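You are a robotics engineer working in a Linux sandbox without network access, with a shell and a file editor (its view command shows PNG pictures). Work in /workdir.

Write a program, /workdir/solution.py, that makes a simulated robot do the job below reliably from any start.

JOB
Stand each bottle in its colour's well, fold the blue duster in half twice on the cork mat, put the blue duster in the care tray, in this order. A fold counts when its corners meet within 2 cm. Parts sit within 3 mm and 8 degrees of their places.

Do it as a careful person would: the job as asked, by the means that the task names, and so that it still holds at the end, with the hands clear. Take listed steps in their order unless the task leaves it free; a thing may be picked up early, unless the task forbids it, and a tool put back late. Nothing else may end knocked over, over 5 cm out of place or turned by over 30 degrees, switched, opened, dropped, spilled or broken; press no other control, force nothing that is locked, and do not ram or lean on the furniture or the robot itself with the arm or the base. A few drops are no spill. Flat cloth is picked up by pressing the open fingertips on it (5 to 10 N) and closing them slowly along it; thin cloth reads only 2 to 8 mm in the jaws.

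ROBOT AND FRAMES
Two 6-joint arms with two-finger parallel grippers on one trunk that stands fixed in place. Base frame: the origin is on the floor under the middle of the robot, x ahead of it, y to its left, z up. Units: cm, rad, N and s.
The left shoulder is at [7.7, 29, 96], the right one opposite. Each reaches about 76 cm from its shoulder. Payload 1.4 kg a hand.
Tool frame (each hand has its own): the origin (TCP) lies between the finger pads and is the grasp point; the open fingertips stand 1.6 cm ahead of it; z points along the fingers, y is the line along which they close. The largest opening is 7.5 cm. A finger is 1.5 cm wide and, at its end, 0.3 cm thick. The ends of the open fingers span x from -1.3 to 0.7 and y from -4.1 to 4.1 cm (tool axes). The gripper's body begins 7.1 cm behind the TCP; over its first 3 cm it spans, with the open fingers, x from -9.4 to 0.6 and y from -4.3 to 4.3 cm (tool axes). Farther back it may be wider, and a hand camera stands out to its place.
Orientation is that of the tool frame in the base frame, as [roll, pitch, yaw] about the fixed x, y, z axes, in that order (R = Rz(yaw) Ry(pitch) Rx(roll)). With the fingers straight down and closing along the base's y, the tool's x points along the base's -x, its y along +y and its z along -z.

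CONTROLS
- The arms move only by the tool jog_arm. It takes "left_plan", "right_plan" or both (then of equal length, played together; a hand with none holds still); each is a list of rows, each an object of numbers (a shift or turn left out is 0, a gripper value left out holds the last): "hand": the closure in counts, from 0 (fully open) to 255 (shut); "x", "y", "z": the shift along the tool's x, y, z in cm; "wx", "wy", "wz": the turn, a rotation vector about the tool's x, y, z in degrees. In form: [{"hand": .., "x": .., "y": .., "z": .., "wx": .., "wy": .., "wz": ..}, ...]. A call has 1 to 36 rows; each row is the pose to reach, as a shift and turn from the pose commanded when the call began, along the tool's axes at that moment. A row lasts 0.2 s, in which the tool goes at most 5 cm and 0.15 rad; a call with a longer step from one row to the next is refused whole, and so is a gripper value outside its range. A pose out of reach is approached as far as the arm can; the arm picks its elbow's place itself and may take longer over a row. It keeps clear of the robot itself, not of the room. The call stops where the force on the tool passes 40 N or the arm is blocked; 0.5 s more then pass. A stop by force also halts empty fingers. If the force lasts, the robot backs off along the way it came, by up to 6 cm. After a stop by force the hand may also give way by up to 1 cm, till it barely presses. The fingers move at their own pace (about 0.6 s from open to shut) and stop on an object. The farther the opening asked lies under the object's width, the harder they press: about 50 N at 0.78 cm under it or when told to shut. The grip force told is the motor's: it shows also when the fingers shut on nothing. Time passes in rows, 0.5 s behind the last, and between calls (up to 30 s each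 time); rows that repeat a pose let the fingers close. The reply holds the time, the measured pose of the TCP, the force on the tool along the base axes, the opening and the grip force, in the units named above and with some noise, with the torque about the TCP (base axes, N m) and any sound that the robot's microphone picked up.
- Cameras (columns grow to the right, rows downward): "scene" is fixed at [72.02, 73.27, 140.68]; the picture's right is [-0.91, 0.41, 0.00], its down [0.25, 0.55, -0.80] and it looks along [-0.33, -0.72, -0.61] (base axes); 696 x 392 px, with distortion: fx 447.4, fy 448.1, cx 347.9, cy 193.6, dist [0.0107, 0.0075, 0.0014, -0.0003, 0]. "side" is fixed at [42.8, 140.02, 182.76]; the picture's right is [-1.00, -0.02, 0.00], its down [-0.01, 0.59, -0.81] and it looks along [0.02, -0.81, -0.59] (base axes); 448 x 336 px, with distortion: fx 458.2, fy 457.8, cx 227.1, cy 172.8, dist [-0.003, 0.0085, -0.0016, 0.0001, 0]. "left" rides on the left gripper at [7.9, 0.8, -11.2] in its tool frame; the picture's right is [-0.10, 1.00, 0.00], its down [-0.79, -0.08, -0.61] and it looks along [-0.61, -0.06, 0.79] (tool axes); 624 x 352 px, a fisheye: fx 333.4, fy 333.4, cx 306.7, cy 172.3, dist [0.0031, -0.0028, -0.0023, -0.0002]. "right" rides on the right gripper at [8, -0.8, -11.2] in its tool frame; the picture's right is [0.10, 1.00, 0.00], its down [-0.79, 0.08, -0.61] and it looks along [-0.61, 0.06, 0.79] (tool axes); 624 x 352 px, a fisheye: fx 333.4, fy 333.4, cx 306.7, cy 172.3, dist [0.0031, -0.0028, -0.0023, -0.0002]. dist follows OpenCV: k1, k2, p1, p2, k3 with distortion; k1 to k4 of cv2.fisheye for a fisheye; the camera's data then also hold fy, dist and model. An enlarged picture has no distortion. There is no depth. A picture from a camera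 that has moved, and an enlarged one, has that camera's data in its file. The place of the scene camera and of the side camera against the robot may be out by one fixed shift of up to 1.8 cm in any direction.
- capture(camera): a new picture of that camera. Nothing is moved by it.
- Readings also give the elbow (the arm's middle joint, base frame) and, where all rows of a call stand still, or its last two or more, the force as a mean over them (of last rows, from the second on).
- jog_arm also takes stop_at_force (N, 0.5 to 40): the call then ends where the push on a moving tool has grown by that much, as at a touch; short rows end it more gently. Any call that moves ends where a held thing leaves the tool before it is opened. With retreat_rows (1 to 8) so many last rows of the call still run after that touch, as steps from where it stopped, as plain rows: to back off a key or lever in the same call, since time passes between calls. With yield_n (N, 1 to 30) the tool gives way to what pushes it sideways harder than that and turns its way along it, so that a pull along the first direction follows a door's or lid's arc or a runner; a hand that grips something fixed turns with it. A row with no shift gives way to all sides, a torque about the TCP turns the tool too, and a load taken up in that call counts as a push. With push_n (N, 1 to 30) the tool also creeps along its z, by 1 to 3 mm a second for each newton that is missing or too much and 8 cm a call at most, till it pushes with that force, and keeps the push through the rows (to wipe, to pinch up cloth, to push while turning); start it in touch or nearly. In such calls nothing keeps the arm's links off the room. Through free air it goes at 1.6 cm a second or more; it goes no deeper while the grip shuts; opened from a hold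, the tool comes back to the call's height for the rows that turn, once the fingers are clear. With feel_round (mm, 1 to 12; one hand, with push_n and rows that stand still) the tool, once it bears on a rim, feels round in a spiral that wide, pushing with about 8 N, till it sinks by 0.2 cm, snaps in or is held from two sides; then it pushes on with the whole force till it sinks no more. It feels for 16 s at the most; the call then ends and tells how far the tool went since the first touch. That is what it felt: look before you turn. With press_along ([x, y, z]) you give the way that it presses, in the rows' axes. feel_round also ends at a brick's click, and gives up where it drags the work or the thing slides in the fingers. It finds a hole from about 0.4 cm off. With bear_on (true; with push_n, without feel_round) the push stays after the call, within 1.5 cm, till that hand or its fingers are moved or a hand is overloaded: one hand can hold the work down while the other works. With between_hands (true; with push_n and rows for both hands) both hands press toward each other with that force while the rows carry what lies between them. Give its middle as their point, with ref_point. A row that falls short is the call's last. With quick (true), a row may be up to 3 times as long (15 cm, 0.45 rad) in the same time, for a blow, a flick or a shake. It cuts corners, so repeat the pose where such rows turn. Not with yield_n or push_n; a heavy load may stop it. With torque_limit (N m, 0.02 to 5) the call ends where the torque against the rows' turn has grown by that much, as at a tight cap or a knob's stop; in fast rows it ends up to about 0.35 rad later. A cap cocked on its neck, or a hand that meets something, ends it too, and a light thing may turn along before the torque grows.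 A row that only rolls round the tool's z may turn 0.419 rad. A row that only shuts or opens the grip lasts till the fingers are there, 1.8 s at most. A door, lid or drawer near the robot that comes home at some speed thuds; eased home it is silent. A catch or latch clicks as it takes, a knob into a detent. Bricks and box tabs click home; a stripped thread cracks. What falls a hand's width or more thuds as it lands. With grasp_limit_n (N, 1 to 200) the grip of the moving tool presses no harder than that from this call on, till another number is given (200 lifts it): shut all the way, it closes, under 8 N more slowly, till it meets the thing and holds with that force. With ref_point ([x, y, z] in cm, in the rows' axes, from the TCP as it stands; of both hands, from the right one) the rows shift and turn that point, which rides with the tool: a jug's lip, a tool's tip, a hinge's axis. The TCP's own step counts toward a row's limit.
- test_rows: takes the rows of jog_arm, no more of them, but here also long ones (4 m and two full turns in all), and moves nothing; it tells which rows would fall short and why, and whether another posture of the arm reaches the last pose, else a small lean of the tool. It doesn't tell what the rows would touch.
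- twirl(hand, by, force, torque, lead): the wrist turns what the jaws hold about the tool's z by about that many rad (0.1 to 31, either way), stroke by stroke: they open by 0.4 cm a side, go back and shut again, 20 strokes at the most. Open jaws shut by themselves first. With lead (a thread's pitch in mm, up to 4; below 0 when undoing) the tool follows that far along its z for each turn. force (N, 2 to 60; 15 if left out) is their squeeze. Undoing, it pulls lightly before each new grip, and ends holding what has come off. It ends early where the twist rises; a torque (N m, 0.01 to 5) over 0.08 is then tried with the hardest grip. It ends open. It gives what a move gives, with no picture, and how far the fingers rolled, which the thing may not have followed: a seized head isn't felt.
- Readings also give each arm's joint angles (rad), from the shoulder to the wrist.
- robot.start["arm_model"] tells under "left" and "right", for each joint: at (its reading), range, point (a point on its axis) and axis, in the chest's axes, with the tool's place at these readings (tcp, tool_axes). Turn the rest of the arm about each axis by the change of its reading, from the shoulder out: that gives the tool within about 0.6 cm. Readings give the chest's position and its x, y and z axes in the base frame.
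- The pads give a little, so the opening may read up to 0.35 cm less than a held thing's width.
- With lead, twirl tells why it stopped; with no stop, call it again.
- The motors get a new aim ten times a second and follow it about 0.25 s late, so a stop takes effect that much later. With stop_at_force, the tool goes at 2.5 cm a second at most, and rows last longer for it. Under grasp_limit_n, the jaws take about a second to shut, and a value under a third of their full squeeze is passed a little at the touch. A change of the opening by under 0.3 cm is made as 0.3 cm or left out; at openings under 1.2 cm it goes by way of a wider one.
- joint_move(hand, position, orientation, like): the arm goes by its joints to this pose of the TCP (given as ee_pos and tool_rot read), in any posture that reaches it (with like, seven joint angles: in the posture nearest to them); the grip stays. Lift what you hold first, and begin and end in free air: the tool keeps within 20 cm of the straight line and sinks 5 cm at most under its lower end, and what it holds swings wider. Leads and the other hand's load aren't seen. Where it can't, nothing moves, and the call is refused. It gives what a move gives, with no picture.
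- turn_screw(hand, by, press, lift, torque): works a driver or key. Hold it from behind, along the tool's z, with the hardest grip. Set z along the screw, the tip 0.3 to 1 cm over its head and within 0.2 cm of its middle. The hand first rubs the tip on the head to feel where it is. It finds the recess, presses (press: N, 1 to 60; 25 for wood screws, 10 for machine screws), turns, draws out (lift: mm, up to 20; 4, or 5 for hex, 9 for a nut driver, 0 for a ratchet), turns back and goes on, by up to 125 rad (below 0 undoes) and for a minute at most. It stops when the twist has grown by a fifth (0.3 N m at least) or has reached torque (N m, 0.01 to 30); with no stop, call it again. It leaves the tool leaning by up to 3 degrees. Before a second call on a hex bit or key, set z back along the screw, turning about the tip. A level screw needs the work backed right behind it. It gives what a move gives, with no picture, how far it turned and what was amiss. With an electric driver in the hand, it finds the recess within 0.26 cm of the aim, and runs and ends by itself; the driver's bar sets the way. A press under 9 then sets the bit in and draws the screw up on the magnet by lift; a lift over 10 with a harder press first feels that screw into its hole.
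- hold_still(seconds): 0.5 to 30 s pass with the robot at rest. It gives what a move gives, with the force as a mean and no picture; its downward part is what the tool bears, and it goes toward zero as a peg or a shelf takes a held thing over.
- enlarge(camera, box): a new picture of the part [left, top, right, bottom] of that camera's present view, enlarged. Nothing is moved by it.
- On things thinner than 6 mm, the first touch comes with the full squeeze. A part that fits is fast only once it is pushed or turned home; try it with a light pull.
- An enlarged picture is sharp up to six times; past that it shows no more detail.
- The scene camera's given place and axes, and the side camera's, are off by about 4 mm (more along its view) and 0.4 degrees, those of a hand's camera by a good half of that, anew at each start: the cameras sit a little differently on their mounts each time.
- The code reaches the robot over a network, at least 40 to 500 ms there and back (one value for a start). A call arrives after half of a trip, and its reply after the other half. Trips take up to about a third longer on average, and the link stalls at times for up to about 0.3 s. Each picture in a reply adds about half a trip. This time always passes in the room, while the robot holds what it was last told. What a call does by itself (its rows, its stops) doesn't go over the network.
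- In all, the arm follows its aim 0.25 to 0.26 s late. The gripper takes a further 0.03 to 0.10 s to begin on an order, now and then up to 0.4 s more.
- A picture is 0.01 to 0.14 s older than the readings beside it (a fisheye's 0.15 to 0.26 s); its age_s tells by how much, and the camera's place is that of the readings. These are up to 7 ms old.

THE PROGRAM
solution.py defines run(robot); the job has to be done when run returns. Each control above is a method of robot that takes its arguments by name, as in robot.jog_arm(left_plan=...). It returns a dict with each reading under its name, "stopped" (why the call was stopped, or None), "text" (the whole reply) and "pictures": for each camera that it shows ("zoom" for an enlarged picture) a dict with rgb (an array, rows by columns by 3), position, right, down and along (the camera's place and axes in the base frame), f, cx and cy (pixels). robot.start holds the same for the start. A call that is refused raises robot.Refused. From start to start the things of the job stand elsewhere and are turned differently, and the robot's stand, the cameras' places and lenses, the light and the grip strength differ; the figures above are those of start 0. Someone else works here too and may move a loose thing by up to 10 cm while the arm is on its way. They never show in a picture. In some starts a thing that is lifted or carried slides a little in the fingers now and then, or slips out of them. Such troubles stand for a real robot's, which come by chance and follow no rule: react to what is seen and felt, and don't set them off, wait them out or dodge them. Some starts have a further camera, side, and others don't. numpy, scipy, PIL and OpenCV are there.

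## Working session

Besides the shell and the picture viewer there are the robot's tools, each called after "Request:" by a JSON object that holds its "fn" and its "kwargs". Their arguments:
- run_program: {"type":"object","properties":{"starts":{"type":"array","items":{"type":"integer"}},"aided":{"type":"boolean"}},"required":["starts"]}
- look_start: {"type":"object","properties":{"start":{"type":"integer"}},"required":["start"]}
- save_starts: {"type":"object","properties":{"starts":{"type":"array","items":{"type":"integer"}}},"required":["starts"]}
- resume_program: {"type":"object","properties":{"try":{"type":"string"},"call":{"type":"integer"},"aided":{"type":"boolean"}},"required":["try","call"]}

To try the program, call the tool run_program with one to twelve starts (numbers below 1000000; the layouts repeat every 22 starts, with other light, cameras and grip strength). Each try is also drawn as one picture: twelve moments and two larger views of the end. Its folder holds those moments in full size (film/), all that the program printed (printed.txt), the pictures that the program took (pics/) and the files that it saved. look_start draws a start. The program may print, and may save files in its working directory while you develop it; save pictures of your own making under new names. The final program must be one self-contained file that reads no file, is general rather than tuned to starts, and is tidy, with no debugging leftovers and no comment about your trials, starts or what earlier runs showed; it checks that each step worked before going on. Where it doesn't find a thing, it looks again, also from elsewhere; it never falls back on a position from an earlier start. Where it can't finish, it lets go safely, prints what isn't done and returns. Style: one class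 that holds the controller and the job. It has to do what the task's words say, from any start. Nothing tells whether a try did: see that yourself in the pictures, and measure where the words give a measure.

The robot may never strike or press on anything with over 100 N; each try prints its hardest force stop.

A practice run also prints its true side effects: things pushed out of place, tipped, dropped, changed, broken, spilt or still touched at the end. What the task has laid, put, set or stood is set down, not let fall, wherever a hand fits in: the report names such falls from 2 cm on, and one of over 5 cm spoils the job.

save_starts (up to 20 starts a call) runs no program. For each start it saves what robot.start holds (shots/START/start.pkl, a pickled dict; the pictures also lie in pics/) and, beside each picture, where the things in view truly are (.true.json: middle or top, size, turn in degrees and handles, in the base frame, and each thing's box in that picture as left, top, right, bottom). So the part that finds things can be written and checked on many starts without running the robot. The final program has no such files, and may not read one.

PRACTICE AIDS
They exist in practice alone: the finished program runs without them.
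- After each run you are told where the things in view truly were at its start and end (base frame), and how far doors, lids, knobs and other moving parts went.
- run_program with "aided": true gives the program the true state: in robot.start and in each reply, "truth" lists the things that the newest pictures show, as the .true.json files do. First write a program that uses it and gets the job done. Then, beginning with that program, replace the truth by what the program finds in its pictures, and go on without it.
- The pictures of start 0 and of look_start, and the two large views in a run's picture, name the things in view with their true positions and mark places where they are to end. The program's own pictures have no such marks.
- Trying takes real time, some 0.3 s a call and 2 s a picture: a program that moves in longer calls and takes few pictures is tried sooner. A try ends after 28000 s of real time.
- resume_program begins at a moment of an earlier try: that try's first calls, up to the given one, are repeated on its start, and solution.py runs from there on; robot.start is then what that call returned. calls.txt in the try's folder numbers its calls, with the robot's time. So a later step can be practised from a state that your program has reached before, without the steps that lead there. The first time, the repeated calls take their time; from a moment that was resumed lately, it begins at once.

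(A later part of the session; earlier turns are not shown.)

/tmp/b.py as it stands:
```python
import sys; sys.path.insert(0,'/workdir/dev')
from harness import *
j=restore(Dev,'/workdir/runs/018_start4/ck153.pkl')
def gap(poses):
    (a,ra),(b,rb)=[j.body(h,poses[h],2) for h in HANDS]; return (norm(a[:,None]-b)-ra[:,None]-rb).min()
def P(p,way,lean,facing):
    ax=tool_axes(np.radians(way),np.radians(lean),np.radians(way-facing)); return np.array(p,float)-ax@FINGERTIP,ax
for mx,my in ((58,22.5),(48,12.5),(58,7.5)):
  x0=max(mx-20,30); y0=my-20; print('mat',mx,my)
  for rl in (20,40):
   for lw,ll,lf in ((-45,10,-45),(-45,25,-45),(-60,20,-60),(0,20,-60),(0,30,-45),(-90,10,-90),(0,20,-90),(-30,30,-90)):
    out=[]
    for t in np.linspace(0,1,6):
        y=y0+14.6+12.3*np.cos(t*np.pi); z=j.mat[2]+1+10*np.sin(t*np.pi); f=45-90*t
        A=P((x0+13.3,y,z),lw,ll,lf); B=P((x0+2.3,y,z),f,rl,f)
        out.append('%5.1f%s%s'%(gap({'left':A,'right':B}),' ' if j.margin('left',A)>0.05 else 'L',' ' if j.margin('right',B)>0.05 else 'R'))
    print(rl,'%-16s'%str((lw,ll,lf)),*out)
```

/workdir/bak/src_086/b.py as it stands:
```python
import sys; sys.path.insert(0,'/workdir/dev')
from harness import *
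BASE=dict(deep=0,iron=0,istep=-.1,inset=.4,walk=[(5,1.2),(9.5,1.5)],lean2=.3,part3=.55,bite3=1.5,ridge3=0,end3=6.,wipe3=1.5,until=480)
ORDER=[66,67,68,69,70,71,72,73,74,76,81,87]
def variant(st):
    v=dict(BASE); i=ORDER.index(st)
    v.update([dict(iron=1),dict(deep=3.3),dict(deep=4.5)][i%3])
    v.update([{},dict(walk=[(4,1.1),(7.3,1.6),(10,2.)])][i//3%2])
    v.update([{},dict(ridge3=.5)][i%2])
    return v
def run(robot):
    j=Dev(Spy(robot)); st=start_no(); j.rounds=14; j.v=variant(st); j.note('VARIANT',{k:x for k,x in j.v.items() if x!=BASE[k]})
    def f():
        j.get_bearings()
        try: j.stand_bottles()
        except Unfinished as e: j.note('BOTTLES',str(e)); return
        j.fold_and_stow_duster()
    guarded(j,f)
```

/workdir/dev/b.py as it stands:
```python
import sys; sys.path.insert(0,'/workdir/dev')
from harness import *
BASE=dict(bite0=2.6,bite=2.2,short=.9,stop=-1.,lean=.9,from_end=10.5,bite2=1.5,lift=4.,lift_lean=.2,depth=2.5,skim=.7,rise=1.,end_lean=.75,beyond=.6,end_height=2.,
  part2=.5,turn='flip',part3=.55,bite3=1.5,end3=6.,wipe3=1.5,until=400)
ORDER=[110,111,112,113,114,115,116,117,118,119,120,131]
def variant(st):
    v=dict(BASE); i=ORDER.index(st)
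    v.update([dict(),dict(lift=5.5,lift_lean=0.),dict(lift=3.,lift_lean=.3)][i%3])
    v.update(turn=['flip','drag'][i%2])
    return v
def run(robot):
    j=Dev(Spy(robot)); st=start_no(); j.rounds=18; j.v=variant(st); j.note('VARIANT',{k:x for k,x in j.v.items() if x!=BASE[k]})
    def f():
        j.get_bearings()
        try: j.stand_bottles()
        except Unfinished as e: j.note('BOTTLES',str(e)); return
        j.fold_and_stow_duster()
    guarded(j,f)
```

View /tmp/s.png

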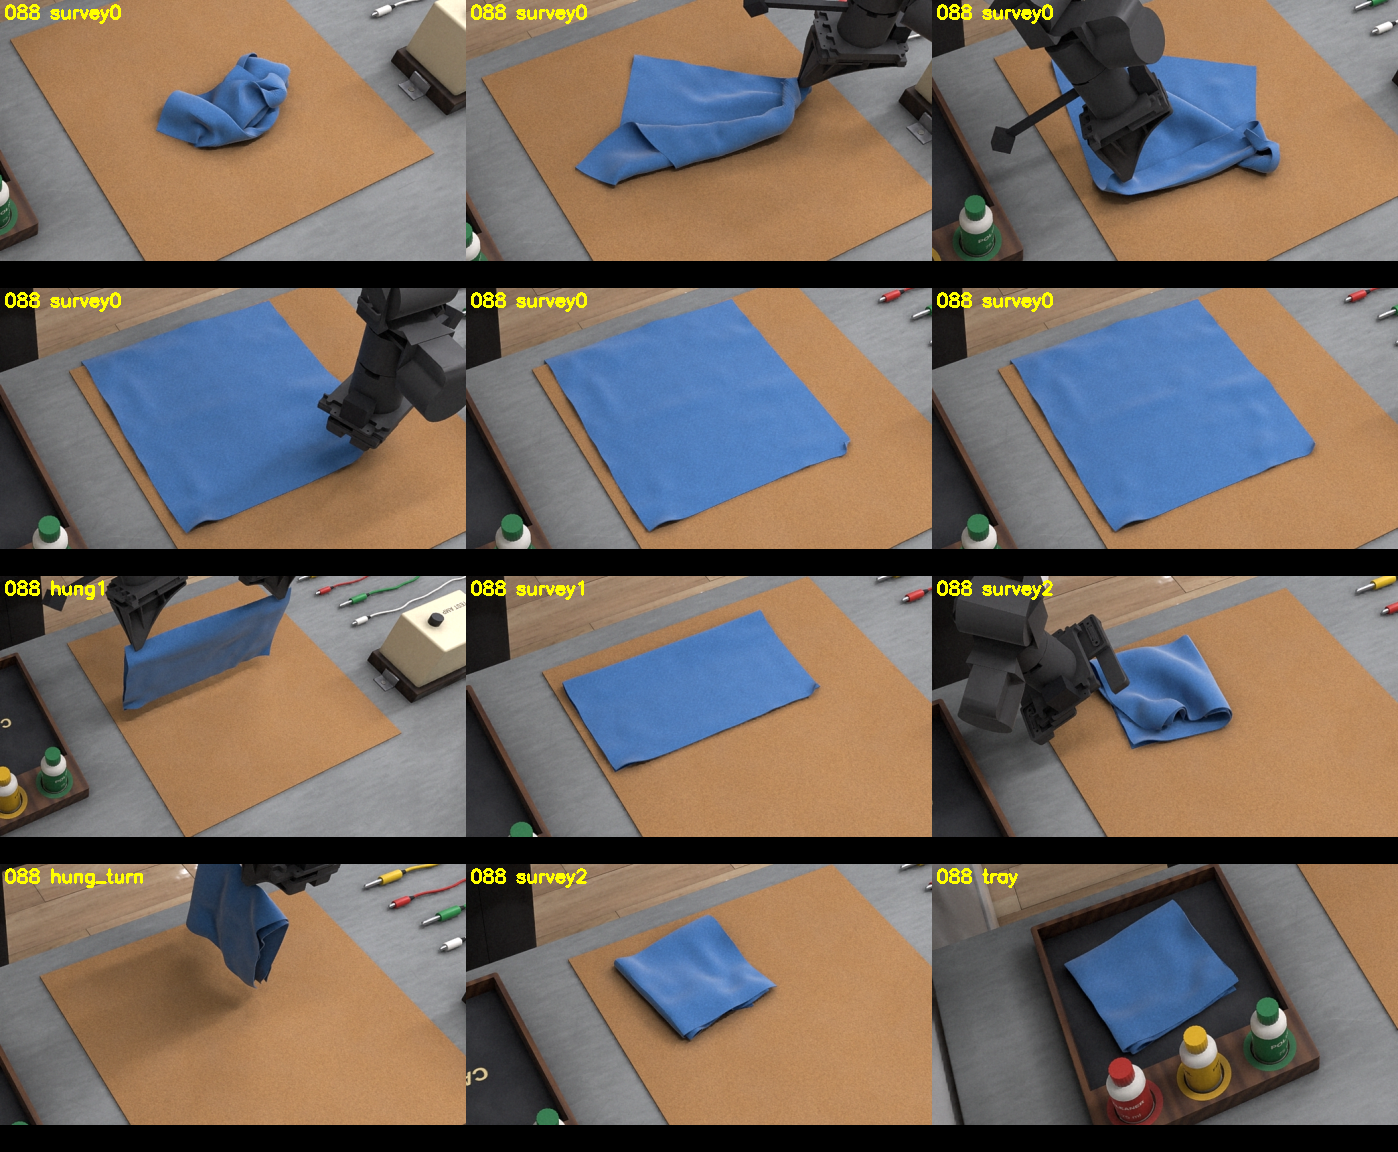

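```bash
cd /workdir/runs; for d in 08[4-7]_*; do if grep -q "EXP hung2" $d/log.txt 2>/dev/null; then echo "== $d $(grep -h VARIANT $d/log.txt | cut -c1-120)"; grep -B400 -A30 "EXP hung2" $d/log.txt | grep -E "EXP (survey1|pinched2|hung2|survey2)|STAGE (pinched2|hung2)" | sed 's/0,/,/g; s/0)/)/g' | cut -c1-150 | tail -6; fi; done
```

```text
== 086_start66 VARIANT {iron: 1}
EXP survey1 ((-4.5, 9.4, 0.1), (-4.8, -19.0, 0.2), (-4.6, -19.8, 0.2), (-3.8, 8.6, 1.3)) d [ 0.8  1.1 27.6 28.4 28.4 29.2] 3D [ 1.6 29.2]
STAGE pinched2 262 [-9.2 -5.   2.4] [-25.8 -49.7  21. ]
EXP pinched2 ((-6.4, 6.6, 0.1), (-6.4, -17.0, 0.3), (-6.3, -17.2, 0.5), (-6.2, 5.9, 1.4)) d [ 0.2  0.7 22.9 23.1 23.6 23.8] 3D [ 1.5 23.8]
STAGE hung2 265 [-8.4  3.2 17.6] [-25.8 -49.7  21. ]
EXP hung2 ((-5.0, 2.3, 5.0), (-4.8, 1.7, 5.4), (-4.1, 0.8, 6.0), (-4.7, 4.6, 6.0)) d [0.6 1.1 1.7 2.3 2.9 3.8] 3D [1.3 3.8]
EXP survey2 ((-3.5, -0.5, 0.1), (-4.2, -1.8, 0.1), (-3.3, -2.4, 0.1), (-3.5, -0.9, 1.4)) d [0.4 1.1 1.1 1.5 1.5 1.9] 3D [1.4 2. ]
== 086_start69 VARIANT {iron: 1, walk: ((4, 1.10), (7.30, 1.60), (10, 2.00)), ridge3: 0.50}
EXP survey1 ((2.1, 9.6, 0.5), (-0.2, 7.8, 0.1), (2.1, -19.4, 0.1), (1.2, -18.1, 1.3)) d [ 1.6  2.9 25.9 27.3 27.7 29. ] 3D [ 2.9 29. ]
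EXP survey1 ((2.0, 9.7, 0.4), (-0.8, 7.9, 0.1), (1.8, -19.4, 0.1), (1.9, -18.9, 1.0)) d [ 0.5  3.3 26.9 27.4 28.6 29.1] 3D [ 3.3 29.1]
STAGE pinched2 353 [-2.  -4.2  2.8] [-19.8 -44.2  21.1]
EXP pinched2 ((0.5, 7.3, 1.3), (-1.4, 6.7, 1.0), (-0.1, -16.2, 0.1), (-0.1, -15.8, 1.0)) d [ 0.4  2.  22.5 22.9 23.1 23.5] 3D [ 2.  23.5]
STAGE hung2 356 [-1.7  3.2 17.6] [-19.8 -44.2  21.1]
EXP hung2 ((1.1, 5.3, 4.8), (0.6, 3.9, 4.4), (1.9, 3.1, 4.4), (1.9, 1.7, 5.6)) d [1.4 1.5 1.5 2.3 2.6 3.7] 3D [1.5 3.8]
== 086_start72 VARIANT {iron: 1}
EXP survey1 ((1.2, -18.3, 0.1), (1.2, -16.0, 2.8), (1.6, 9.5, 1.6), (0.4, 7.9, 0.8)) d [ 2.   2.3 23.9 25.5 26.2 27.8] 3D [ 3.5 27.8]
EXP survey1 ((1.6, -19.1, 0.1), (2.0, -16.4, 2.2), (1.7, 9.2, 1.0), (0.3, 7.6, 0.4)) d [ 2.1  2.7 24.1 25.6 26.7 28.3] 3D [ 3.4 28.3]
STAGE pinched2 288 [-3.1 -4.3  2.4] [-20.1 -39.7  21.2]
EXP pinched2 ((-0.2, -16.0, 0.1), (0.0, -13.6, 2.1), (-0.8, 8.5, 1.4), (-1.6, 7.2, 0.5)) d [ 1.5  2.4 20.9 22.1 23.2 24.5] 3D [ 3.1 24.5]
STAGE hung2 291 [-2.6  3.3 17.6] [-20.1 -39.7  21.2]
EXP hung2 ((0.8, 1.7, 5.7), (2.1, -0.2, 7.9), (1.5, 5.2, 5.5), (2.8, 4.3, 6.0)) d [1.6 2.3 3.3 3.6 4.6 5.4] 3D [3.2 5.9]
== 086_start76 VARIANT {iron: 1, walk: ((4, 1.10), (7.30, 1.60), (10, 2.00)), ridge3: 0.50}
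EXP survey1 ((6.6, -19.6, 0.8), (5.8, -19.9, 0.1), (5.7, 9.7, 0.2), (4.8, 7.1, 0.6)) d [ 0.9  2.8 26.8 27.  29.3 29.6] 3D [ 2.8 29.6]
EXP survey1 ((6.5, -19.5, 0.6), (5.7, -19.6, 0.1), (5.7, 9.4, 0.2), (5.9, 7.6, 2.1)) d [ 0.8  1.8 27.1 27.2 28.9 29. ] 3D [ 2.6 29. ]
STAGE pinched2 301 [ 1.9 -4.8  2.8] [-15.5 -44.7  21. ]
EXP pinched2 ((4.3, -16.8, 0.6), (4.1, -16.8, 0.1), (3.9, 7.0, 0.2), (3.5, 5.3, 2.2)) d [ 0.2  1.7 22.1 22.1 23.8 23.8] 3D [ 2.7 23.8]
STAGE hung2 304 [ 2.4  3.3 17.6] [-15.5 -44.7  21. ]
EXP hung2 ((5.5, 2.5, 4.7), (5.2, 4.0, 4.2), (5.3, 4.5, 4.3), (5.5, 6.3, 7.0)) d [0.5 1.5 1.8 2.  2.3 3.8] 3D [1.6 4.4]
== 086_start81 VARIANT {deep: 3.30, walk: ((4, 1.10), (7.30, 1.60), (10, 2.00))}
EXP survey1 ((1.2, -20.5, 0.3), (3.1, 7.9, 0.1), (-2.7, 9.4, 0.3), (0.8, -17.1, 0.8)) d [ 3.4  6.  25.1 26.7 28.5 30.2] 3D [ 6.  30.2]
STAGE pinched2 290 [-2.9 -5.6  3.3] [-20.  -36.1  21. ]
EXP pinched2 ((-1.1, -16.4, 1.0), (0.7, 6.9, 0.1), (-3.0, 8.5, 0.4), (-1.2, -15.9, 0.1)) d [ 0.5  4.  22.9 23.4 24.5 25. ] 3D [ 4. 25.]
STAGE hung2 293 [-2.2  3.1 17.3] [-20.  -36.1  21. ]
EXP hung2 ((1.5, 1.8, 5.8), (1.0, 4.3, 3.2), (-2.2, 5.5, 1.7), (0.4, 3.8, 5.2)) d [0.8 2.3 2.5 3.1 3.4 5.2] 3D [2.4 6.6]
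== 087_start89 VARIANT {bite0: 2.60, bite: 2.30, irons: ((0.70, 7, 0), (0.70, 7, 8))}
EXP survey1 ((-3.9, 10.2, 0.1), (-3.3, -18.0, 0.1), (-3.1, -19.3, 0.7), (-3.2, 9.5, 0.1)) d [ 1.   1.3 27.5 28.2 28.8 29.5] 3D [ 1.4 29.5]
STAGE pinched2 297 [-8.1 -3.9  2.3] [-25.4 -46.3  21.3]
EXP pinched2 ((-6.1, 8.1, 0.1), (-4.5, -14.9, 0.1), (-4.7, -15.0, 1.0), (-6.0, 7.5, 0.3)) d [ 0.2  0.6 22.5 22.5 23.1 23.1] 3D [ 0.9 23.2]
STAGE hung2 300 [-7.7  3.4 17.7] [-25.4 -46.3  21.3]
EXP hung2 ((-6.0, 1.7, 4.0), (-3.8, 4.3, 6.1), (-3.8, 2.1, 6.2), (-4.8, 4.2, 5.6)) d [1.  2.2 2.2 2.3 2.8 3.4] 3D [2.2 4. ]
EXP survey2 ((-8.6, -0.2, 0.1), (-3.7, -2.0, 0.2), (-4.2, -2.2, 0.1), (-4.0, -0.5, 0.1)) d [0.5 1.5 1.7 4.6 4.8 5.2] 3D [1.5 5.2]
== 087_start91 VARIANT {bite: 2.90, irons: ((0.70, 7, 8), (0.70, 14, 2))}
EXP survey1 ((0.9, 9.5, 0.9), (0.5, 8.9, 0.5), (-0.8, -18.8, 0.1), (-0.2, -18.3, 2.7)) d [ 0.7  0.8 27.2 27.7 27.8 28.4] 3D [ 2.7 28.4]
STAGE pinched2 312 [-3.9 -4.2  2.3] [-21.6 -44.8  21.3]
EXP pinched2 ((-0.4, 5.1, 1.0), (-0.4, 5.2, 0.7), (-2.8, -17.4, 0.1), (-2.3, -15.6, 1.2)) d [ 0.1  1.9 20.8 20.9 22.6 22.7] 3D [ 2.2 22.7]
STAGE hung2 315 [-4.1  3.  17.6] [-21.6 -44.8  21.3]
EXP hung2 ((0.1, 6.9, 8.7), (0.8, 4.6, 8.0), (-0.1, 4.4, 5.0), (-0.6, 0.5, 6.6)) d [0.9 2.4 2.5 3.9 4.3 6.4] 3D [3.1 6.8]
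EXP survey2 ((1.3, -3.2, 1.4), (0.7, -4.8, 0.8), (0.2, -0.3, 1.2), (0.8, -4.4, 0.6)) d [0.4 1.3 1.7 3.1 4.1 4.5] 3D [1.5 4.5]
== 087_start93 VARIANT {bite0: 2.30, bite: 1.80, irons: ((0.70, 7, 8), (0.70, 14, 2))}
EXP survey1 ((-3.9, -19.3, 0.9), (-3.6, 9.7, 0.8), (-4.7, 10.0, 0.1), (-4.3, -19.0, 0.2)) d [ 0.5  1.1 28.7 29.  29.  29.3] 3D [ 1.3 29.3]
STAGE pinched2 234 [-8.7 -4.1  2.2] [-25.6 -36.2  21.1]
EXP pinched2 ((-6.4, -17.0, 1.0), (-6.0, 6.3, 0.7), (-6.3, 6.2, 0.1), (-6.3, -17.3, 0.2)) d [ 0.3  0.3 23.2 23.3 23.5 23.6] 3D [ 0.9 23.6]
STAGE hung2 237 [-8.1  3.1 17.5] [-25.6 -36.2  21.1]
EXP hung2 ((-4.2, -0.4, 4.7), (-4.2, 4.9, 7.0), (-4.5, 2.2, 6.3), (-3.6, 1.3, 3.7)) d [1.3 1.8 2.6 2.7 3.6 5.3] 3D [2.8 5.8]
EXP survey2 ((-2.3, -1.8, 0.1), (-2.1, -2.8, 1.6), (-2.3, -2.5, 0.8), (-2.8, 0.4, 0.1)) d [0.4 0.7 1.  2.3 2.9 3.3] 3D [1.  3.6]
== 087_start94 VARIANT {bite: 2.90, irons: ((-1.40, 7, 0), (1.50, 7, 8))}
EXP survey1 ((1.9, -19.4, 1.0), (1.8, -20.0, 0.1), (2.2, 9.6, 0.3), (1.3, 8.2, 1.1)) d [ 0.6  1.7 27.6 28.2 29.  29.6] 3D [ 1.8 29.6]
STAGE pinched2 248 [-2.9 -4.1  2.2] [-19.6 -40.2  21.2]
EXP pinched2 ((0.0, -15.8, 1.0), (0.0, -16.3, 0.1), (0.5, 7.8, 0.3), (-0.6, 6.2, 1.1)) d [ 0.5  1.9 22.  22.5 23.6 24.1] 3D [ 2.1 24.1]
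STAGE hung2 251 [-2.4  3.2 17.6] [-19.6 -40.2  21.2]
EXP hung2 ((1.6, 2.1, 5.6), (1.2, 2.8, 4.6), (1.6, 5.4, 4.8), (0.3, 6.2, 6.9)) d [0.8 1.5 2.6 3.3 3.5 4.3] 3D [2.6 4.5]
EXP survey2 ((2.7, -2.2, 0.1), (2.2, -1.9, 0.2), (3.3, -0.3, 0.3), (2.2, -1.8, 1.3)) d [0.1 0.6 0.6 1.9 1.9 2. ] 3D [1.1 2.1]
== 087_start95 VARIANT {bite0: 2.60, bite: 2.30, irons: ((-1.40, 7, 0), (1.50, 7, 8))}
EXP survey1 ((1.7, -19.2, 0.5), (1.1, -17.7, 0.6), (-0.2, 11.7, 0.2), (0.7, 8.4, 1.0)) d [ 1.6  3.4 26.1 27.6 29.4 31. ] 3D [ 3.5 31. ]
STAGE pinched2 317 [-3.1 -2.9  2.2] [-20.  -44.6  21.2]
EXP pinched2 ((0.3, -14.1, 0.4), (-0.3, -12.8, 0.6), (-2.1, 10.9, 0.2), (-0.6, 7.6, 1.1)) d [ 1.4  3.6 20.4 21.7 23.8 25.1] 3D [ 3.7 25.1]
STAGE hung2 320 [-2.8  3.2 17.7] [-20.  -44.6  21.2]
EXP hung2 ((1.0, 1.5, 5.5), (0.3, 2.3, 6.4), (1.7, 4.6, 3.3), (0.3, 6.5, 7.1)) d [1.1 2.4 2.7 3.2 4.2 5. ] 3D [3.9 5.3]
EXP survey2 ((2.3, -5.6, 0.1), (2.2, -4.0, 0.2), (2.7, 1.0, 0.1), (3.0, -1.9, 1.3)) d [1.6 2.2 2.9 3.8 5.  6.6] 3D [2.5 6.6]
== 087_start96 VARIANT {bite0: 2.30, bite: 1.80, irons: ((-1.40, 7, 0), (1.50, 7, 8))}
EXP survey1 ((-2.8, -19.5, 0.1), (-2.8, -19.7, 0.3), (-2.1, 9.2, 1.0), (-2.3, 9.8, 0.4)) d [ 0.2  0.6 28.7 28.9 29.3 29.5] 3D [ 0.9 29.5]
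STAGE pinched2 335 [-7.4 -4.1  2.1] [-24.1 -40.5  21. ]
EXP pinched2 ((-4.3, -16.2, 0.1), (-4.7, -16.1, 0.4), (-3.9, 7.2, 1.0), (-3.8, 7.7, 0.4)) d [ 0.4  0.5 23.3 23.4 23.8 23.9] 3D [ 0.8 23.9]
STAGE hung2 338 [-6.9  3.3 17.5] [-24.1 -40.5  21. ]
EXP hung2 ((-4.0, 3.8, 4.1), (-3.7, 2.6, 4.7), (-3.6, 5.5, 5.1), (-3.8, 4.5, 4.1)) d [0.7 1.  1.2 1.7 1.9 2.9] 3D [1.4 2.9]
EXP survey2 ((-2.6, -0.5, 0.1), (-4.6, -0.9, 0.1), (-1.2, -0.7, 0.9), (-1.5, -0.1, 0.4)) d [0.7 1.2 1.4 2.  3.2 3.4] 3D [1.2 3.5]
== 087_start97 VARIANT {bite: 2.90, irons: ((-1.40, 12, 0), (-1.40, 12, 0))}
EXP survey1 ((-3.9, -19.4, 0.3), (-5.1, -19.0, 0.1), (-4.3, 10.1, 0.1), (-4.6, 9.3, 1.4)) d [ 0.9  1.3 28.3 28.7 29.1 29.5] 3D [ 1.6 29.5]
STAGE pinched2 248 [-9.6 -4.1  2.3] [-26.3 -45.6  21.3]
EXP pinched2 ((-6.1, -16.2, 0.4), (-6.6, -16.3, 0.1), (-6.8, 9.6, 0.1), (-6.5, 6.8, 1.4)) d [ 0.5  2.8 23.  23.1 25.8 25.9] 3D [ 3.1 25.9]
STAGE hung2 251 [-8.7  3.3 17.7] [-26.3 -45.6  21.3]
EXP hung2 ((-4.8, 2.3, 5.4), (-6.6, 3.6, 4.6), (-6.6, 4.5, 1.3), (-7.9, 6.2, 5.6)) d [0.9 2.1 2.2 2.8 2.9 5. ] 3D [3.1 5. ]
EXP survey2 ((-3.8, -2.2, 0.1), (-5.5, -1.2, 0.1), (-6.3, 2.8, 0.1), (-5.5, -0.4, 1.3)) d [0.8 2.  2.5 3.3 4.1 5.6] 3D [2.  5.6]
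== 087_start98 VARIANT {bite0: 2.60, bite: 2.30, irons: ((-1.40, 12, 0), (-1.40, 12, 0))}
EXP survey1 ((6.8, -19.9, 0.9), (6.6, -19.8, 0.7), (7.1, 9.4, 0.4), (6.4, 8.1, 1.0)) d [ 0.2  1.5 27.9 28.  29.2 29.3] 3D [ 1.6 29.3]
STAGE pinched2 260 [ 2.4 -4.7  2.4] [-14.5 -44.8  21.1]
EXP pinched2 ((4.8, -16.6, 0.7), (4.7, -16.9, 0.6), (5.3, 6.8, 0.4), (4.3, 5.5, 1.1)) d [ 0.3  1.6 22.1 22.4 23.4 23.7] 3D [ 1.8 23.7]
STAGE hung2 263 [ 3.   3.2 17.5] [-14.5 -44.8  21.1]
EXP hung2 ((6.2, 2.8, 5.2), (6.1, 2.5, 4.7), (5.9, 4.7, 4.5), (4.6, 4.9, 6.3)) d [0.3 1.3 1.9 2.2 2.6 2.8] 3D [2.  3.3]
EXP survey2 ((7.3, -2.2, 0.1), (6.9, -1.0, 0.1), (7.3, -0.1, 0.2), (6.3, -1.2, 1.2)) d [0.6 1.  1.3 1.4 1.5 2.1] 3D [1.3 2.1]
== 087_start99 VARIANT {bite0: 2.30, bite: 1.80, irons: ((-1.40, 12, 0), (-1.40, 12, 0))}
EXP survey1 ((-6.2, 11.7, 0.5), (-6.0, 9.6, 0.3), (-6.6, -19.1, 2.2), (-7.2, -15.9, 0.1)) d [ 2.1  3.3 25.5 27.6 28.7 30.8] 3D [ 3.9 30.8]
STAGE pinched2 267 [-9.9 -3.5  2.2] [-26.3 -39.8  21. ]
EXP pinched2 ((-8.0, 9.1, 0.5), (-8.0, 6.8, 0.3), (-8.5, -15.3, 0.3), (-5.3, -14.3, 0.1)) d [ 2.3  3.4 21.3 22.1 23.6 24.4] 3D [ 3.4 24.4]
STAGE hung2 270 [-8.7  3.1 17.6] [-26.3 -39.8  21. ]
EXP hung2 ((-3.7, 5.0, 4.2), (-4.9, 6.0, 7.3), (-4.4, 0.9, 6.0), (-1.2, 3.3, 7.7)) d [1.6 3.  4.  4.2 4.6 5.1] 3D [4.3 5.3]
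EXP survey2 ((-2.7, -1.1, 0.2), (-3.6, -2.0, 2.2), (-5.1, -3.5, 0.1), (-2.0, -4.5, 1.3)) d [1.3 2.1 3.  3.3 3.4 3.5] 3D [3.  3.6]
```

```bash
cd /workdir/runs; for d in $(ls -d 0[2-7]*_start* | awk -F_ '{print $0}'); do v=$(grep -h -m3 "VARIANT" $d/log.txt 2>/dev/null | cut -c9-170 | head -1); if [ -n "$v" ]; then echo "$d $v | $(grep -h -o "'push_n': [0-9.]*" $d/log.txt | sort -u | cut -d' ' -f2 | tr '\n' ' ')"; fi; done | awk '{k=$0; sub(/^[^ ]* /,"",k); if(!(k in s)){s[k]=1; print}}' | cut -c1-230 | head -60
```

```text
020_start4 {ck: 018_start4/ck153.pkl, u: (1, 1), a: (2.30, 2.30), w: 4.20, hd: (45, -45)} | 7 
021_start4 {ck: 018_start4/ck153.pkl, u: (0, 1), a: (1.00, 2.20), w: 3.20, hd: (0, 0)} | 7 
022_start4 {ck: 018_start4/ck153.pkl, n: 175, u: (0, 1), a: (4, 3.30), w: 4.60, hd: 0} | 7 
023_start4 {ck: 018_start4/ck153.pkl, n: 175, u: (1, 1), a: (2.60, 2.60), w: 5.20, hd: 45} | 7 
024_start4 {ck: 018_start4/ck153.pkl, n: 175, u: (0, 1), a: (7, 3.30), w: 4.60, hd: 0} | 7 
025_start4 {ck: 018_start4/ck153.pkl, n: 175, dir: -1, a: (6.50, 3.30), w: 4.60, z: 2.50, lean: 0.90, flick: 4} | 7 
026_start4 {ck: 018_start4/ck153.pkl, n: 175, dir: 1, a: (6.50, 3.30), w: 4.60, z: 5, lean: 0, flick: 5} | 7 
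027_start4 {ck: 018_start4/ck153.pkl, n: 175, dir: 1, a: (6.50, 2.40), w: 3.80, z: 4, lean: 0.40, flick: 5} | 7 
028_start4 {ck: 018_start4/ck153.pkl, n: 175, dir: 1, u: (1, 1), a: (2.40, 2.40), w: 5, z: 1.80, zf: 1.20, flick: 6} | 7 
029_start4 {ck: 018_start4/ck153.pkl, n: 175, dir: 1, u: (0, 1), a: (1.30, 3.20), w: 4.60, z: 1.80, zf: 1.20, flick: 6} | 7 
030_start4 {ck: 018_start4/ck153.pkl, n: 175, dir: 1, u: (1, 1), a: (2.40, 2.40), w: 5, z: 2.50, zf: 1.20, flick: 6, dr: 1.50, bow: 3, hi: 1.05} | 7 
031_start4 {ck: 018_start4/ck153.pkl, n: 175, a: (2, 3.20), w: 4.60, z: 1.80, lean: 0.85} | 7 
032_start4 {ck: 018_start4/ck153.pkl, n: 175, two: 1, a: (2.30, 2.30), z: 1.80, lean: 0.70, roll: 1.57, lroll: 0} | 7 
033_start4 {ck: 018_start4/ck153.pkl, n: 175, a: (2.30, 2.30), lean: 0.60, b: 1.80} | 
034_start4 {ck: 018_start4/ck153.pkl, n: 175, kind: V, a: 2.30, b: 1.80, lean: 0.75, lh: -20} | 7 
035_start4 {ck: 018_start4/ck153.pkl, n: 175, kind: D, a: 2.30, b: 1.80, lean: 0.75, lh: -20} | 7 
036_start4 {ck: 018_start4/ck153.pkl, n: 175, a: 2.30, lean: 0.50} | 7 
037_start4 {ck: 018_start4/ck153.pkl, n: 175, a: 2.30, b: 1.80, lh: -15, span: 10.80} | 7 
038_start4 {ck: 018_start4/ck153.pkl, n: 175, a: 2.30, w: 5} | 7 
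039_start4 {ck: 018_start4/ck153.pkl, n: 175, a: 2.60, W: 11.50, lh: 45, ln: 2.60, b: 2.00} | 7 
040_start4 {ck: 018_start4/ck153.pkl, n: 175, a: 2.60, W: 12, lh: 0, ln: 3.40, b: 2.00} | 7 
041_start4 {ck: 018_start4/ck153.pkl, n: 175, a: 2.60, W: 12, Wl: 12.80, lh: 0, ln: 3.40, ways: ((((9, 4), (16, 3.50), (27, 2.60)), 0.40), (((7, 8), (13, 9), (18, 5), (20, 2 | 7 
042_start4 {ck: 018_start4/ck153.pkl, n: 192, Wl: 12.60, Wr: 1.50, dl: 0, lean: 0.50, rf: 45, o: 1.50, wipe: 4.50, way: ((6, 7), (11.50, 13), (16, 9), (20, 5.50), (25.50, 2. | 
043_start4 {ck: 018_start4/ck153.pkl, n: 192, Wl: 13.60, Wr: 1.20, ease: 0.30, dl: 0, lean: 0.50, rf: 45, o: 1.50, wipe: 4.50, way: ((7, 8), (11.50, 13), (16, 9.50), (20, 6) | 
044_start4 {ck: 018_start4/ck153.pkl, n: 192, Wl: 14.30, Wr: 1.30, dl: 0, lean: 0.50, rf: 45, o: 1.50, wipe: 4.50, way: ((7, 8), (11.50, 13), (16, 9.50), (20, 6), (26.30, 2. | 
045_start4 {ck: 018_start4/ck153.pkl, n: 192, Wl: 12.80, Wr: 2.30, dl: 0, lean: 0.50, rf: 45, o: 1.50, wipe: 4.50, way: ((7, 8), (11.50, 13), (16, 9.50), (20, 6), (26.30, 2. | 
046_start4 {ck: 018_start4/ck153.pkl, n: 192, Wl: 12.80, Wr: 2.30, dl: 0, lean: 0.50, rf: 0, o: 2.50, wipe: 4.50, way: ((7, 8), (11.50, 13), (16, 9.50), (20, 6), (26.30, 3.2 | 
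047_start4 {ck: 046_start4/ck208.pkl, n: 208, w: 6, a: 4, H: 10, y1: 8, way: ((0, 8), (-4, 4), (-5, 2.20))} | 7 
048_start4 {ck: 046_start4/ck208.pkl, n: 208, w: 6, a: 4, H: 19, y1: 7, way: ((5, 13), (-3, 4), (-5, 2.20))} | 7 
049_start4 {ck: 046_start4/ck208.pkl, n: 208, kind: ridge, w: 6, a: 1.00, H: 6, y1: 8, way: ((0, 6), (-5, 4), (-6.50, 2.20))} | 7 
050_start4 {ck: 046_start4/ck208.pkl, n: 208, w: 6.50, a: 4.50, tilt: 0.10, turn: 1.00} | 7 
051_start0 {place1: ((3.30, 2.80)), wipe1: 4.00, open1: 2.50, place2: (3.30, 3.20), grip3: scoop, end3: 5.50, wipe3: 2.00} | 7 
051_start1 {place1: ((2.60, 2.20), (2.40, 1.00)), wipe1: 0.00, open1: 4.50, place2: (3.30, 3.20), grip3: scoop, end3: 5.50, wipe3: 2.00} | 7 
051_start10 {place1: ((3.30, 2.80)), wipe1: 4.00, open1: 2.50, place2: (3.30, 3.20), grip3: ridge, end3: 7.50, wipe3: 0.00} | 7 
051_start2 {place1: ((3.30, 2.80)), wipe1: 4.00, open1: 2.50, place2: (3.30, 3.20), grip3: ridge, end3: 7.50, wipe3: 0.00} | 
051_start21 {place1: ((2.60, 2.20), (2.40, 1.00)), wipe1: 0.00, open1: 4.50, place2: (3.30, 3.20), grip3: scoop, end3: 5.50, wipe3: 2.00} | 
051_start3 {place1: ((2.60, 2.20), (2.40, 1.00)), wipe1: 0.00, open1: 4.50, place2: (3.30, 3.20), grip3: ridge, end3: 7.50, wipe3: 0.00} | 7 
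053_start0 {place1: ((3.30, 2.80)), wipe1: 4.00, open1: 2.50, place2: (3.30, 3.20), part3: 0.50, bite3: 3.20, end3: 5.50, wipe3: 2.00} | 7 
053_start1 {place1: ((2.60, 2.20), (2.40, 1.00)), wipe1: 0.00, open1: 4.50, place2: (3.30, 3.20), part3: 0.50, bite3: 3.20, end3: 5.50, wipe3: 2.00} | 7 
053_start11 {place1: ((2.60, 2.20), (2.40, 1.00)), wipe1: 0.00, open1: 4.50, place2: (3.30, 3.20), part3: 0.33, bite3: 3.20, end3: 5.50, wipe3: 2.00} | 7 
053_start16 {place1: ((3.30, 2.80)), wipe1: 4.00, open1: 2.50, place2: (3.30, 3.20), part3: 0.50, bite3: 3.20, end3: 5.50, wipe3: 2.00} | 
053_start19 {place1: ((2.60, 2.20), (2.40, 1.00)), wipe1: 0.00, open1: 4.50, place2: (3.30, 3.20), part3: 0.33, bite3: 3.20, end3: 5.50, wipe3: 2.00} | 
053_start2 {place1: ((3.30, 2.80)), wipe1: 4.00, open1: 2.50, place2: (3.30, 3.20), part3: 0.33, bite3: 3.20, end3: 5.50, wipe3: 2.00} | 7 
053_start6 {place1: ((3.30, 2.80)), wipe1: 4.00, open1: 2.50, place2: (3.30, 3.20), part3: 0.33, bite3: 3.20, end3: 5.50, wipe3: 2.00} | 
```

```bash
cd /workdir; head -c 1500 dev/e4.py; echo ....; head -c 2500 dev/e5.py; echo; for d in $(ls -d runs/0[2-8]*_start* ); do p=$(grep -h -o "'push_n': [0-9.]*" $d/log.txt 2>/dev/null| sort -u | cut -d' ' -f2 | tr '\n' ' '); echo "$(basename $d | cut -c1-3):$p"; done | sort -u | tr '\n' ';' | cut -c1-1500
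```

```text
import sys; sys.path.insert(0,'/workdir/dev')
from harness import *
from b import BASE
class X(Dev):
    def seen(s,tag,tray=False):
        d=s.look_into_tray() if tray else s.survey_duster(); b=box_of(d)
        s.note('EXP box',b.at(.5,.5)-(s.tray.bed if tray else s.mat[:2]),np.degrees(bearing(b.ahead)),b.size,b.filled,folds_shown(b)); s.stage(tag,at=d.middle,size=24 if b.size.max()<20 else 34); s.save(); return d
    def flat(s,d): s.lay_flat(d,clean_edge(d)); s.let_go(HANDS); return s.seen('flat')
    def f1(s,d): s.fold_in_half(d,box_of(d)); return s.seen('fold1')
    def f2(s,d): s.fold_strip(d,box_of(d)); return s.seen('fold2')
    def sm(s,d): s.smooth('left',box_of(d),s.mat[2]); return s.seen('smooth')
    def st(s,d): s.travel({'left':s.lookout('left',.3)}); s.stow(d,box_of(d)); return s.seen('stowed',True)
    def smt(s,d): s.smooth('right',box_of(d),s.bench+TRAY_FLOOR); return s.seen('smootht',True)
    def shot(s,h,tag):
        time.sleep(.35); s.robot.enlarge(camera=h,box=[170,70,440,222]); s.note('STAGE',tag); s.spread4(tag); s.note('EXP   tip',s.tip(h)-s.mat,s.opening(h))
    def crimp(s,d):
        h='left'; b=box_of(d); way=unit(b.ahead+b.left); spot=scoop(b.at(1,1),-way,s.v.get('cb',3.),4.5,bearing(way)-np.pi/2); vars(spot).update(s.v.get('cs',{}))
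        ease=s.ease_up
        def e(br,hh): s.shot(h,'shut'); ease(br,hh)
        s.ease_up=e; ok=s.try_pinch({h:spot},d,s.v.get('cl',0.)); del s.ease_up; s.shot(h,'lifted')
        if s.v.get('pull'): s.sweep....
import sys; sys.path.insert(0,'/workdir/dev')
from harness import *
from e4 import X as X4, BASE
class X(X4):
    def pic(s,tag,size=34): s.stage(tag,at=s.duster_place,size=size)
    def walk(s,d):
        v=s.v; h=v.get('hand','left'); b=box_of(d); face=bearing(b.ahead); c=b.at(0,.5); o=HANDS[h=='left']
        if h=='right': s.travel({o:s.lookout(o,.3)})
        spot=ridge(c+v.get('inset',.5)*b.ahead,face); spot.width=v.get('w1',7.)
        if not s.try_pinch({h:spot},d,v.get('l1',1.5)): s.note('EXP no pinch')
        s.pic('r1'); st={h:s.stance(h)*[1,1,0]+[0,0,face]}
        for dist,hh,w in v.get('walk',[(4,.8,5),(7.3,.8,5)]):
            s.set_fingers([h],w); t=s.tip(h)
            s.move({h:[s.tip_pose(t+3*UP,st[h])]})
            s.move({h:[s.tip_pose(s.on_mat(c+dist*b.ahead,z),st[h]) for z in (4,hh+1)]},2.); s.settle({h:s.tip_pose(s.on_mat(c+dist*b.ahead,hh),st[h])},.2)
            s.note('EXP tip',s.tip(h)-s.on_mat(c+dist*b.ahead))
            s.jog({h:[make_row(opening=x) for x in np.linspace(w,0,6)[1:]]}); s.set_fingers([h],0); s.note('EXP w',s.opening(h))
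            s.shift(h,v.get('l2',1.5)*UP); s.pic('r2')
        return s.layout(h,b,s.tip(h)[:2])
    def layout(s,h,b,p):
        v=s.v; face=bearing(b.ahead); lanes={h:p+8*b.left}
        s.sweep(lanes,b.left,[(-7,9),(-2,v.get('top',17)),(2,v.get('top',17))],{h:upright(face)},3); s.pic('hung')
        s.sweep(lanes,b.left,v.get('down',[(0,14),(-5,8),(-10,4),(-13.5,2.8)]),{h:np.r_[v.get('lean',.3)*b.left,face]},3); s.pic('drawn')
        s.release({h:-1.5*b.left},3.0); s.duster_place=p+b.left
        return s.seen('fold2')
def run(robot):
    ck,what,v=pop(); j=restore(X,'/workdir/runs/'+ck,robot); j.v=dict(BASE,**v); j.note('EXP',what,v)
    def f():
        d=j.look_at_duster(['left']); j.spread4('begin')
        for w in what.split(','): d=getattr(j,w)(d)
    guarded(j,f)

020:7 ;021:7 ;022:7 ;023:7 ;024:7 ;025:7 ;026:7 ;027:7 ;028:7 ;029:7 ;030:7 ;031:7 ;032:7 ;033:;034:7 ;035:7 ;036:7 ;037:7 ;038:7 ;039:7 ;040:7 ;041:7 ;042:;043:;044:;045:;046:;047:7 ;048:7 ;049:7 ;050:7 ;051:;051:7 ;052:;053:;053:7 ;054:7 ;055:7 ;056:7 ;057:7 ;058:7 ;059:7 ;060:7 ;061:7 ;062:5 ;063:5 ;064:11 ;065:5 ;066:5 ;067:12 ;068:5 ;069:5 7 ;070:5 ;071:5 ;072:;073:8 ;074:;075:5 ;076:7 ;077:;078:6 ;079:;080:6 ;081:6 ;082:5 6 7 ;082:5 7 ;082:7 ;083:7 ;084:7 ;085:7 ;086:6 7 ;086:7 ;087:12 6 7 ;087:12 7 ;087:14 7 ;087:6 7 ;087:7 ;088:;088:6 7 ;088:7 ;
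```

```bash
cd /workdir/runs; for d in $(ls -d 05[4-9]_* 06*_* 07[0-3]_* 07[5-9]_* 08[01]_* ); do n=$(ls -d ${d:0:3}_* | wc -l); if [ $n -le 1 ]; then echo "$d $(grep -h -m2 -E "^(EXP|VARIANT)" $d/log.txt 2>/dev/null | head -1 | cut -c1-200)"; fi; done; head -c 3800 ../dev/e3.py
```

```text
054_start7 EXP 1.05 ((-5.50, 28), (0, 21.50), (7, 14.70), (14, 8), (21, 3.80), (26.20, 3))
056_start11 EXP begin ((9.80, 9.40, 0.10), (-19.20, 5.90, 0.90), (-17.00, -22.20, 0.90), (11.30, -18.90, 0.90)) pair d [28.2 28.3 28.5 29.2 39.3 41.4]
057_start11 EXP begin ((-16.10, 10.80, 0.10), (-16.00, 10.30, 0.90), (-18.00, -18.20, 1.90), (-16.80, -17.70, 1.00)) pair d [ 0.5  1.3 28.  28.5 28.6 29.1]
058_start11 EXP begin ((-16.10, 10.80, 0.10), (-16.00, 10.30, 0.90), (-18.00, -18.20, 1.90), (-16.80, -17.70, 1.00)) pair d [ 0.5  1.3 28.  28.5 28.6 29.1]
059_start11 EXP begin ((-16.10, 10.80, 0.10), (-16.00, 10.30, 0.90), (-18.00, -18.20, 1.90), (-16.80, -17.70, 1.00)) pair d [ 0.5  1.3 28.  28.5 28.6 29.1]
060_start11 EXP begin ((-16.10, 10.80, 0.10), (-16.00, 10.30, 0.90), (-18.00, -18.20, 1.90), (-16.80, -17.70, 1.00)) pair d [ 0.5  1.3 28.  28.5 28.6 29.1]
061_start11 EXP begin ((-16.10, 10.80, 0.10), (-16.00, 10.30, 0.90), (-18.00, -18.20, 1.90), (-16.80, -17.70, 1.00)) pair d [ 0.5  1.3 28.  28.5 28.6 29.1]
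062_start11 EXP begin ((-16.10, 10.80, 0.10), (-16.00, 10.30, 0.90), (-18.00, -18.20, 1.90), (-16.80, -17.70, 1.00)) pair d [ 0.5  1.3 28.  28.5 28.6 29.1]
063_start11 EXP begin ((-16.10, 10.80, 0.10), (-16.00, 10.30, 0.90), (-18.00, -18.20, 1.90), (-16.80, -17.70, 1.00)) pair d [ 0.5  1.3 28.  28.5 28.6 29.1]
064_start11 EXP begin ((-16.10, 10.80, 0.10), (-16.00, 10.30, 0.90), (-18.00, -18.20, 1.90), (-16.80, -17.70, 1.00)) pair d [ 0.5  1.3 28.  28.5 28.6 29.1]
065_start11 EXP begin ((-5.10, 10.50, 1.20), (-5.60, 9.20, 0.10), (-5.40, -18.70, 0.10), (-6.20, -17.70, 1.50)) pair d [ 1.3  1.4 26.9 27.9 28.2 29.2]
066_start11 EXP begin ((-5.10, 10.50, 1.20), (-5.60, 9.20, 0.10), (-5.40, -18.70, 0.10), (-6.20, -17.70, 1.50)) pair d [ 1.3  1.4 26.9 27.9 28.2 29.2]
067_start11 EXP begin ((-5.00, 10.50, 0.20), (-5.20, 10.20, 0.10), (-5.60, 10.40, 2.30), (-6.30, 12.60, 0.30)) pair d [0.4 0.4 0.6 2.3 2.5 2.6]
068_start11 EXP begin ((-5.10, 10.50, 1.20), (-5.60, 9.20, 0.10), (-5.40, -18.70, 0.10), (-6.20, -17.70, 1.50)) pair d [ 1.3  1.4 26.9 27.9 28.2 29.2]
069_start11 EXP begin ((-5.10, 10.50, 1.20), (-5.60, 9.20, 0.10), (-5.40, -18.70, 0.10), (-6.20, -17.70, 1.50)) pair d [ 1.3  1.4 26.9 27.9 28.2 29.2]
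070_start11 EXP page,stow {}
071_start11 EXP page,stow {lean: 0.60, place: (4, 3), part: 0.40, step3: 0.30}
072_start11 EXP iron {z: (0.80, 0.40, 0.00)}
073_start11 EXP dab {d: (3, 1.50, 0.50)}
075_start11 EXP sm,st,smt {}
076_start11 EXP st {spot3: {step: 0, lead: 0, push: 7}, x3: -1}
077_start11 EXP st {along3: 1.00, x3: -1, end3: 7.50}
078_start11 EXP st {bite3: 1.50, spot3: {step: 0.30, lead: 0, push: 6, width: 3.60}, x3: -0.50}
079_start11 EXP st {along3: 1.00, x3: -0.50, end3: 7.50}
080_start11 EXP crimp {cs: {step: 0.30, push: 6}}
081_start11 EXP crimp {cs: {step: 0.30, push: 6}, cl: 1, pull: 3, clean: 0.70, cw: 3}
import sys; sys.path.insert(0,'/workdir/dev')
from harness import *
class X(Dev):
    def spread4(s,tag):
        k=s.corners(False); d=norm(k[:,None,:2]-k[None,:,:2])
        s.note('EXP',tag,(k-s.mat).round(1).tolist(),'pair d',np.sort(d[np.triu_indices(4,1)]).round(1))
    def pic(s,name,size=30,at=None,h=None):
        s.stage(name,at=s.focus if at is None else at,size=size); s.spread4(name)
        if h: s.note('EXP   tip',s.tip(h)-s.mat,np.degrees(s.stance(h)).round(),s.opening(h))
    def page(s,duster,v):
        h='left'; b=box_of(duster); mid=b.corner+b.ahead*b.size[0]*v.get('part',.5); face=bearing(b.ahead); s.focus=mid+18*b.left
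        s.note('EXP box',b.corner-s.mat[:2],b.size)
        if not s.try_pinch({h:scoop(mid,b.left,v.get('bite',3),v.get('width',4.5),face,v.get('step',.3),v.get('lead',1.2),5)},duster,1.5): s.note('EXP no pinch'); return
        s.pic('pinched',at=mid+10*b.left,h=h); lanes={h:mid+b.left*b.size[1]}; lean=v.get('lean',.9); w=lambda l:{h:np.r_[-l*b.left,face]}
        s.sweep(lanes,-b.left,[(21.5,8),(17,13)],w(0.2))
        s.sweep(lanes,-b.left,[(12.5,10.5),(8,7.5),v.get('place',(4,4))],w(lean)); s.pic('placed',h=h)
        st={h:s.stance(h)}; s.set_fingers([h],v.get('open',2.0)); s.pic('opened',h=h)
        s.lead({h:[s.tip(h)+at_height(4*b.left,v.get('rise',0)),s.tip(h)+at_height(6*b.left,7)]},st,2.5); s.duster_place=mid+22*b.left
        d=s.survey_duster(); b=box_of(d); s.note('EXP box',b.corner-s.mat[:2],b.size,b.filled); s.pic('fold2'); s.save(); return d
    def stow(s,duster,v):
        h='right'; b=box_of(duster); crease=b.corner+b.ahead*b.size[0]*v.get('part3',.5); s.focus=crease+5*b.left
        s.travel({'left':s.lookout('left',.3)})
        if not s.try_pinch({h:scoop(crease,b.left,v.get('bite3',3.2),5,bearing(b.ahead),v.get('step3',.45),v.get('lead3',1.2),5)},duster,1.5): s.note('EXP no pinch'); return
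        s.pic('pinched3',h=h); start=s.tip(h)[:2]
        s.sweep({h:start},-b.left,[(3,3),(9,6)],{h:s.stance(h)}); s.pic('lifted3',at=crease-3*b.left,h=h)
        way=-across(direction(s.tray.yaw)); w={h:np.r_[-v.get('lean3',.5)*way,s.tray.yaw]}
        s.sweep({h:s.tray.bed},way,[(-12,6),(-7.5,5),(-4,3.5),(v.get('end3',4.5),2.4)],w); s.pic('in',at=s.tray.bed,h=h)
        s.duster_place=s.tray.bed; s.release({h:v.get('wipe3',2.5)*way},3.0); s.pic('done',at=s.tray.bed)
    def shot(s,h,tag):
        time.sleep(.35); s.robot.enlarge(camera=h,box=[150,60,460,234]); s.note('STAGE',tag); s.spread4(tag); s.note('EXP   tip',s.tip(h)-s.mat,s.opening(h))
    def iron(s,duster,v):
        h='left'; b=box_of(duster); c=b.corner+b.size[0]*b.ahead+b.size[1]*b.left; out=unit(b.ahead+b.left); st={h:upright(bearing(out))}; s.focus=c-5*out
        s.travel(s.hover({h:c-7*out},7,st),v.get('open',0)); s.shot(h,'before')
        for z in v['z']:
            s.lead({h:[s.on_mat(c-7*out,3),s.on_mat(c-6*out,z+.3)]},st,2.)
            s.lead({h:[s.on_mat(c-4*out,z),s.on_mat(c-.5*out,z)]},st,1.); s.shot(h,'stroked')
            s.lead({h:[s.on_mat(c+1.5*out,z),s.on_mat(c+2*out,4),s.on_mat(c-7*out,7)]},st,1.5); s.shot(h,'after')
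        d=s.survey_duster(); b=box_of(d); s.note('EXP box',b.corner-s.mat[:2],b.size,b.filled); s.pic('ironed',size=20)
    def dab(s,duster,v):
        h='left'; b=box_of(duster); c=b.corner+b.size[0]*b.ahead+b.size[1]*b.left; out=unit(b.ahead+b.left); st={h:upright(bearing(out))}; s.focus=c-5*out
        s.travel(s.hover({h:c-7*out},7,st),v.get('open',0)); s.shot(h,'before')
        for d in v['d']:
            s.lead({h:[s.on_mat(c-(d+1.5)*out,1.5),s.on_mat(c-d*out,1.)]},st,2.)
            ax=s.pose(h)[1]; s.jog({h:[make_row(-UP@ax*d) for d in(.5,1,1.5,1.5,1.5,1.5,1.5,1.5,1.5,1.5,1.5)]},push_n=v.get('push',8),press_along=(-UP@ax).tolist(),bear_on=True); s.shot(h,'pressed')
       
```

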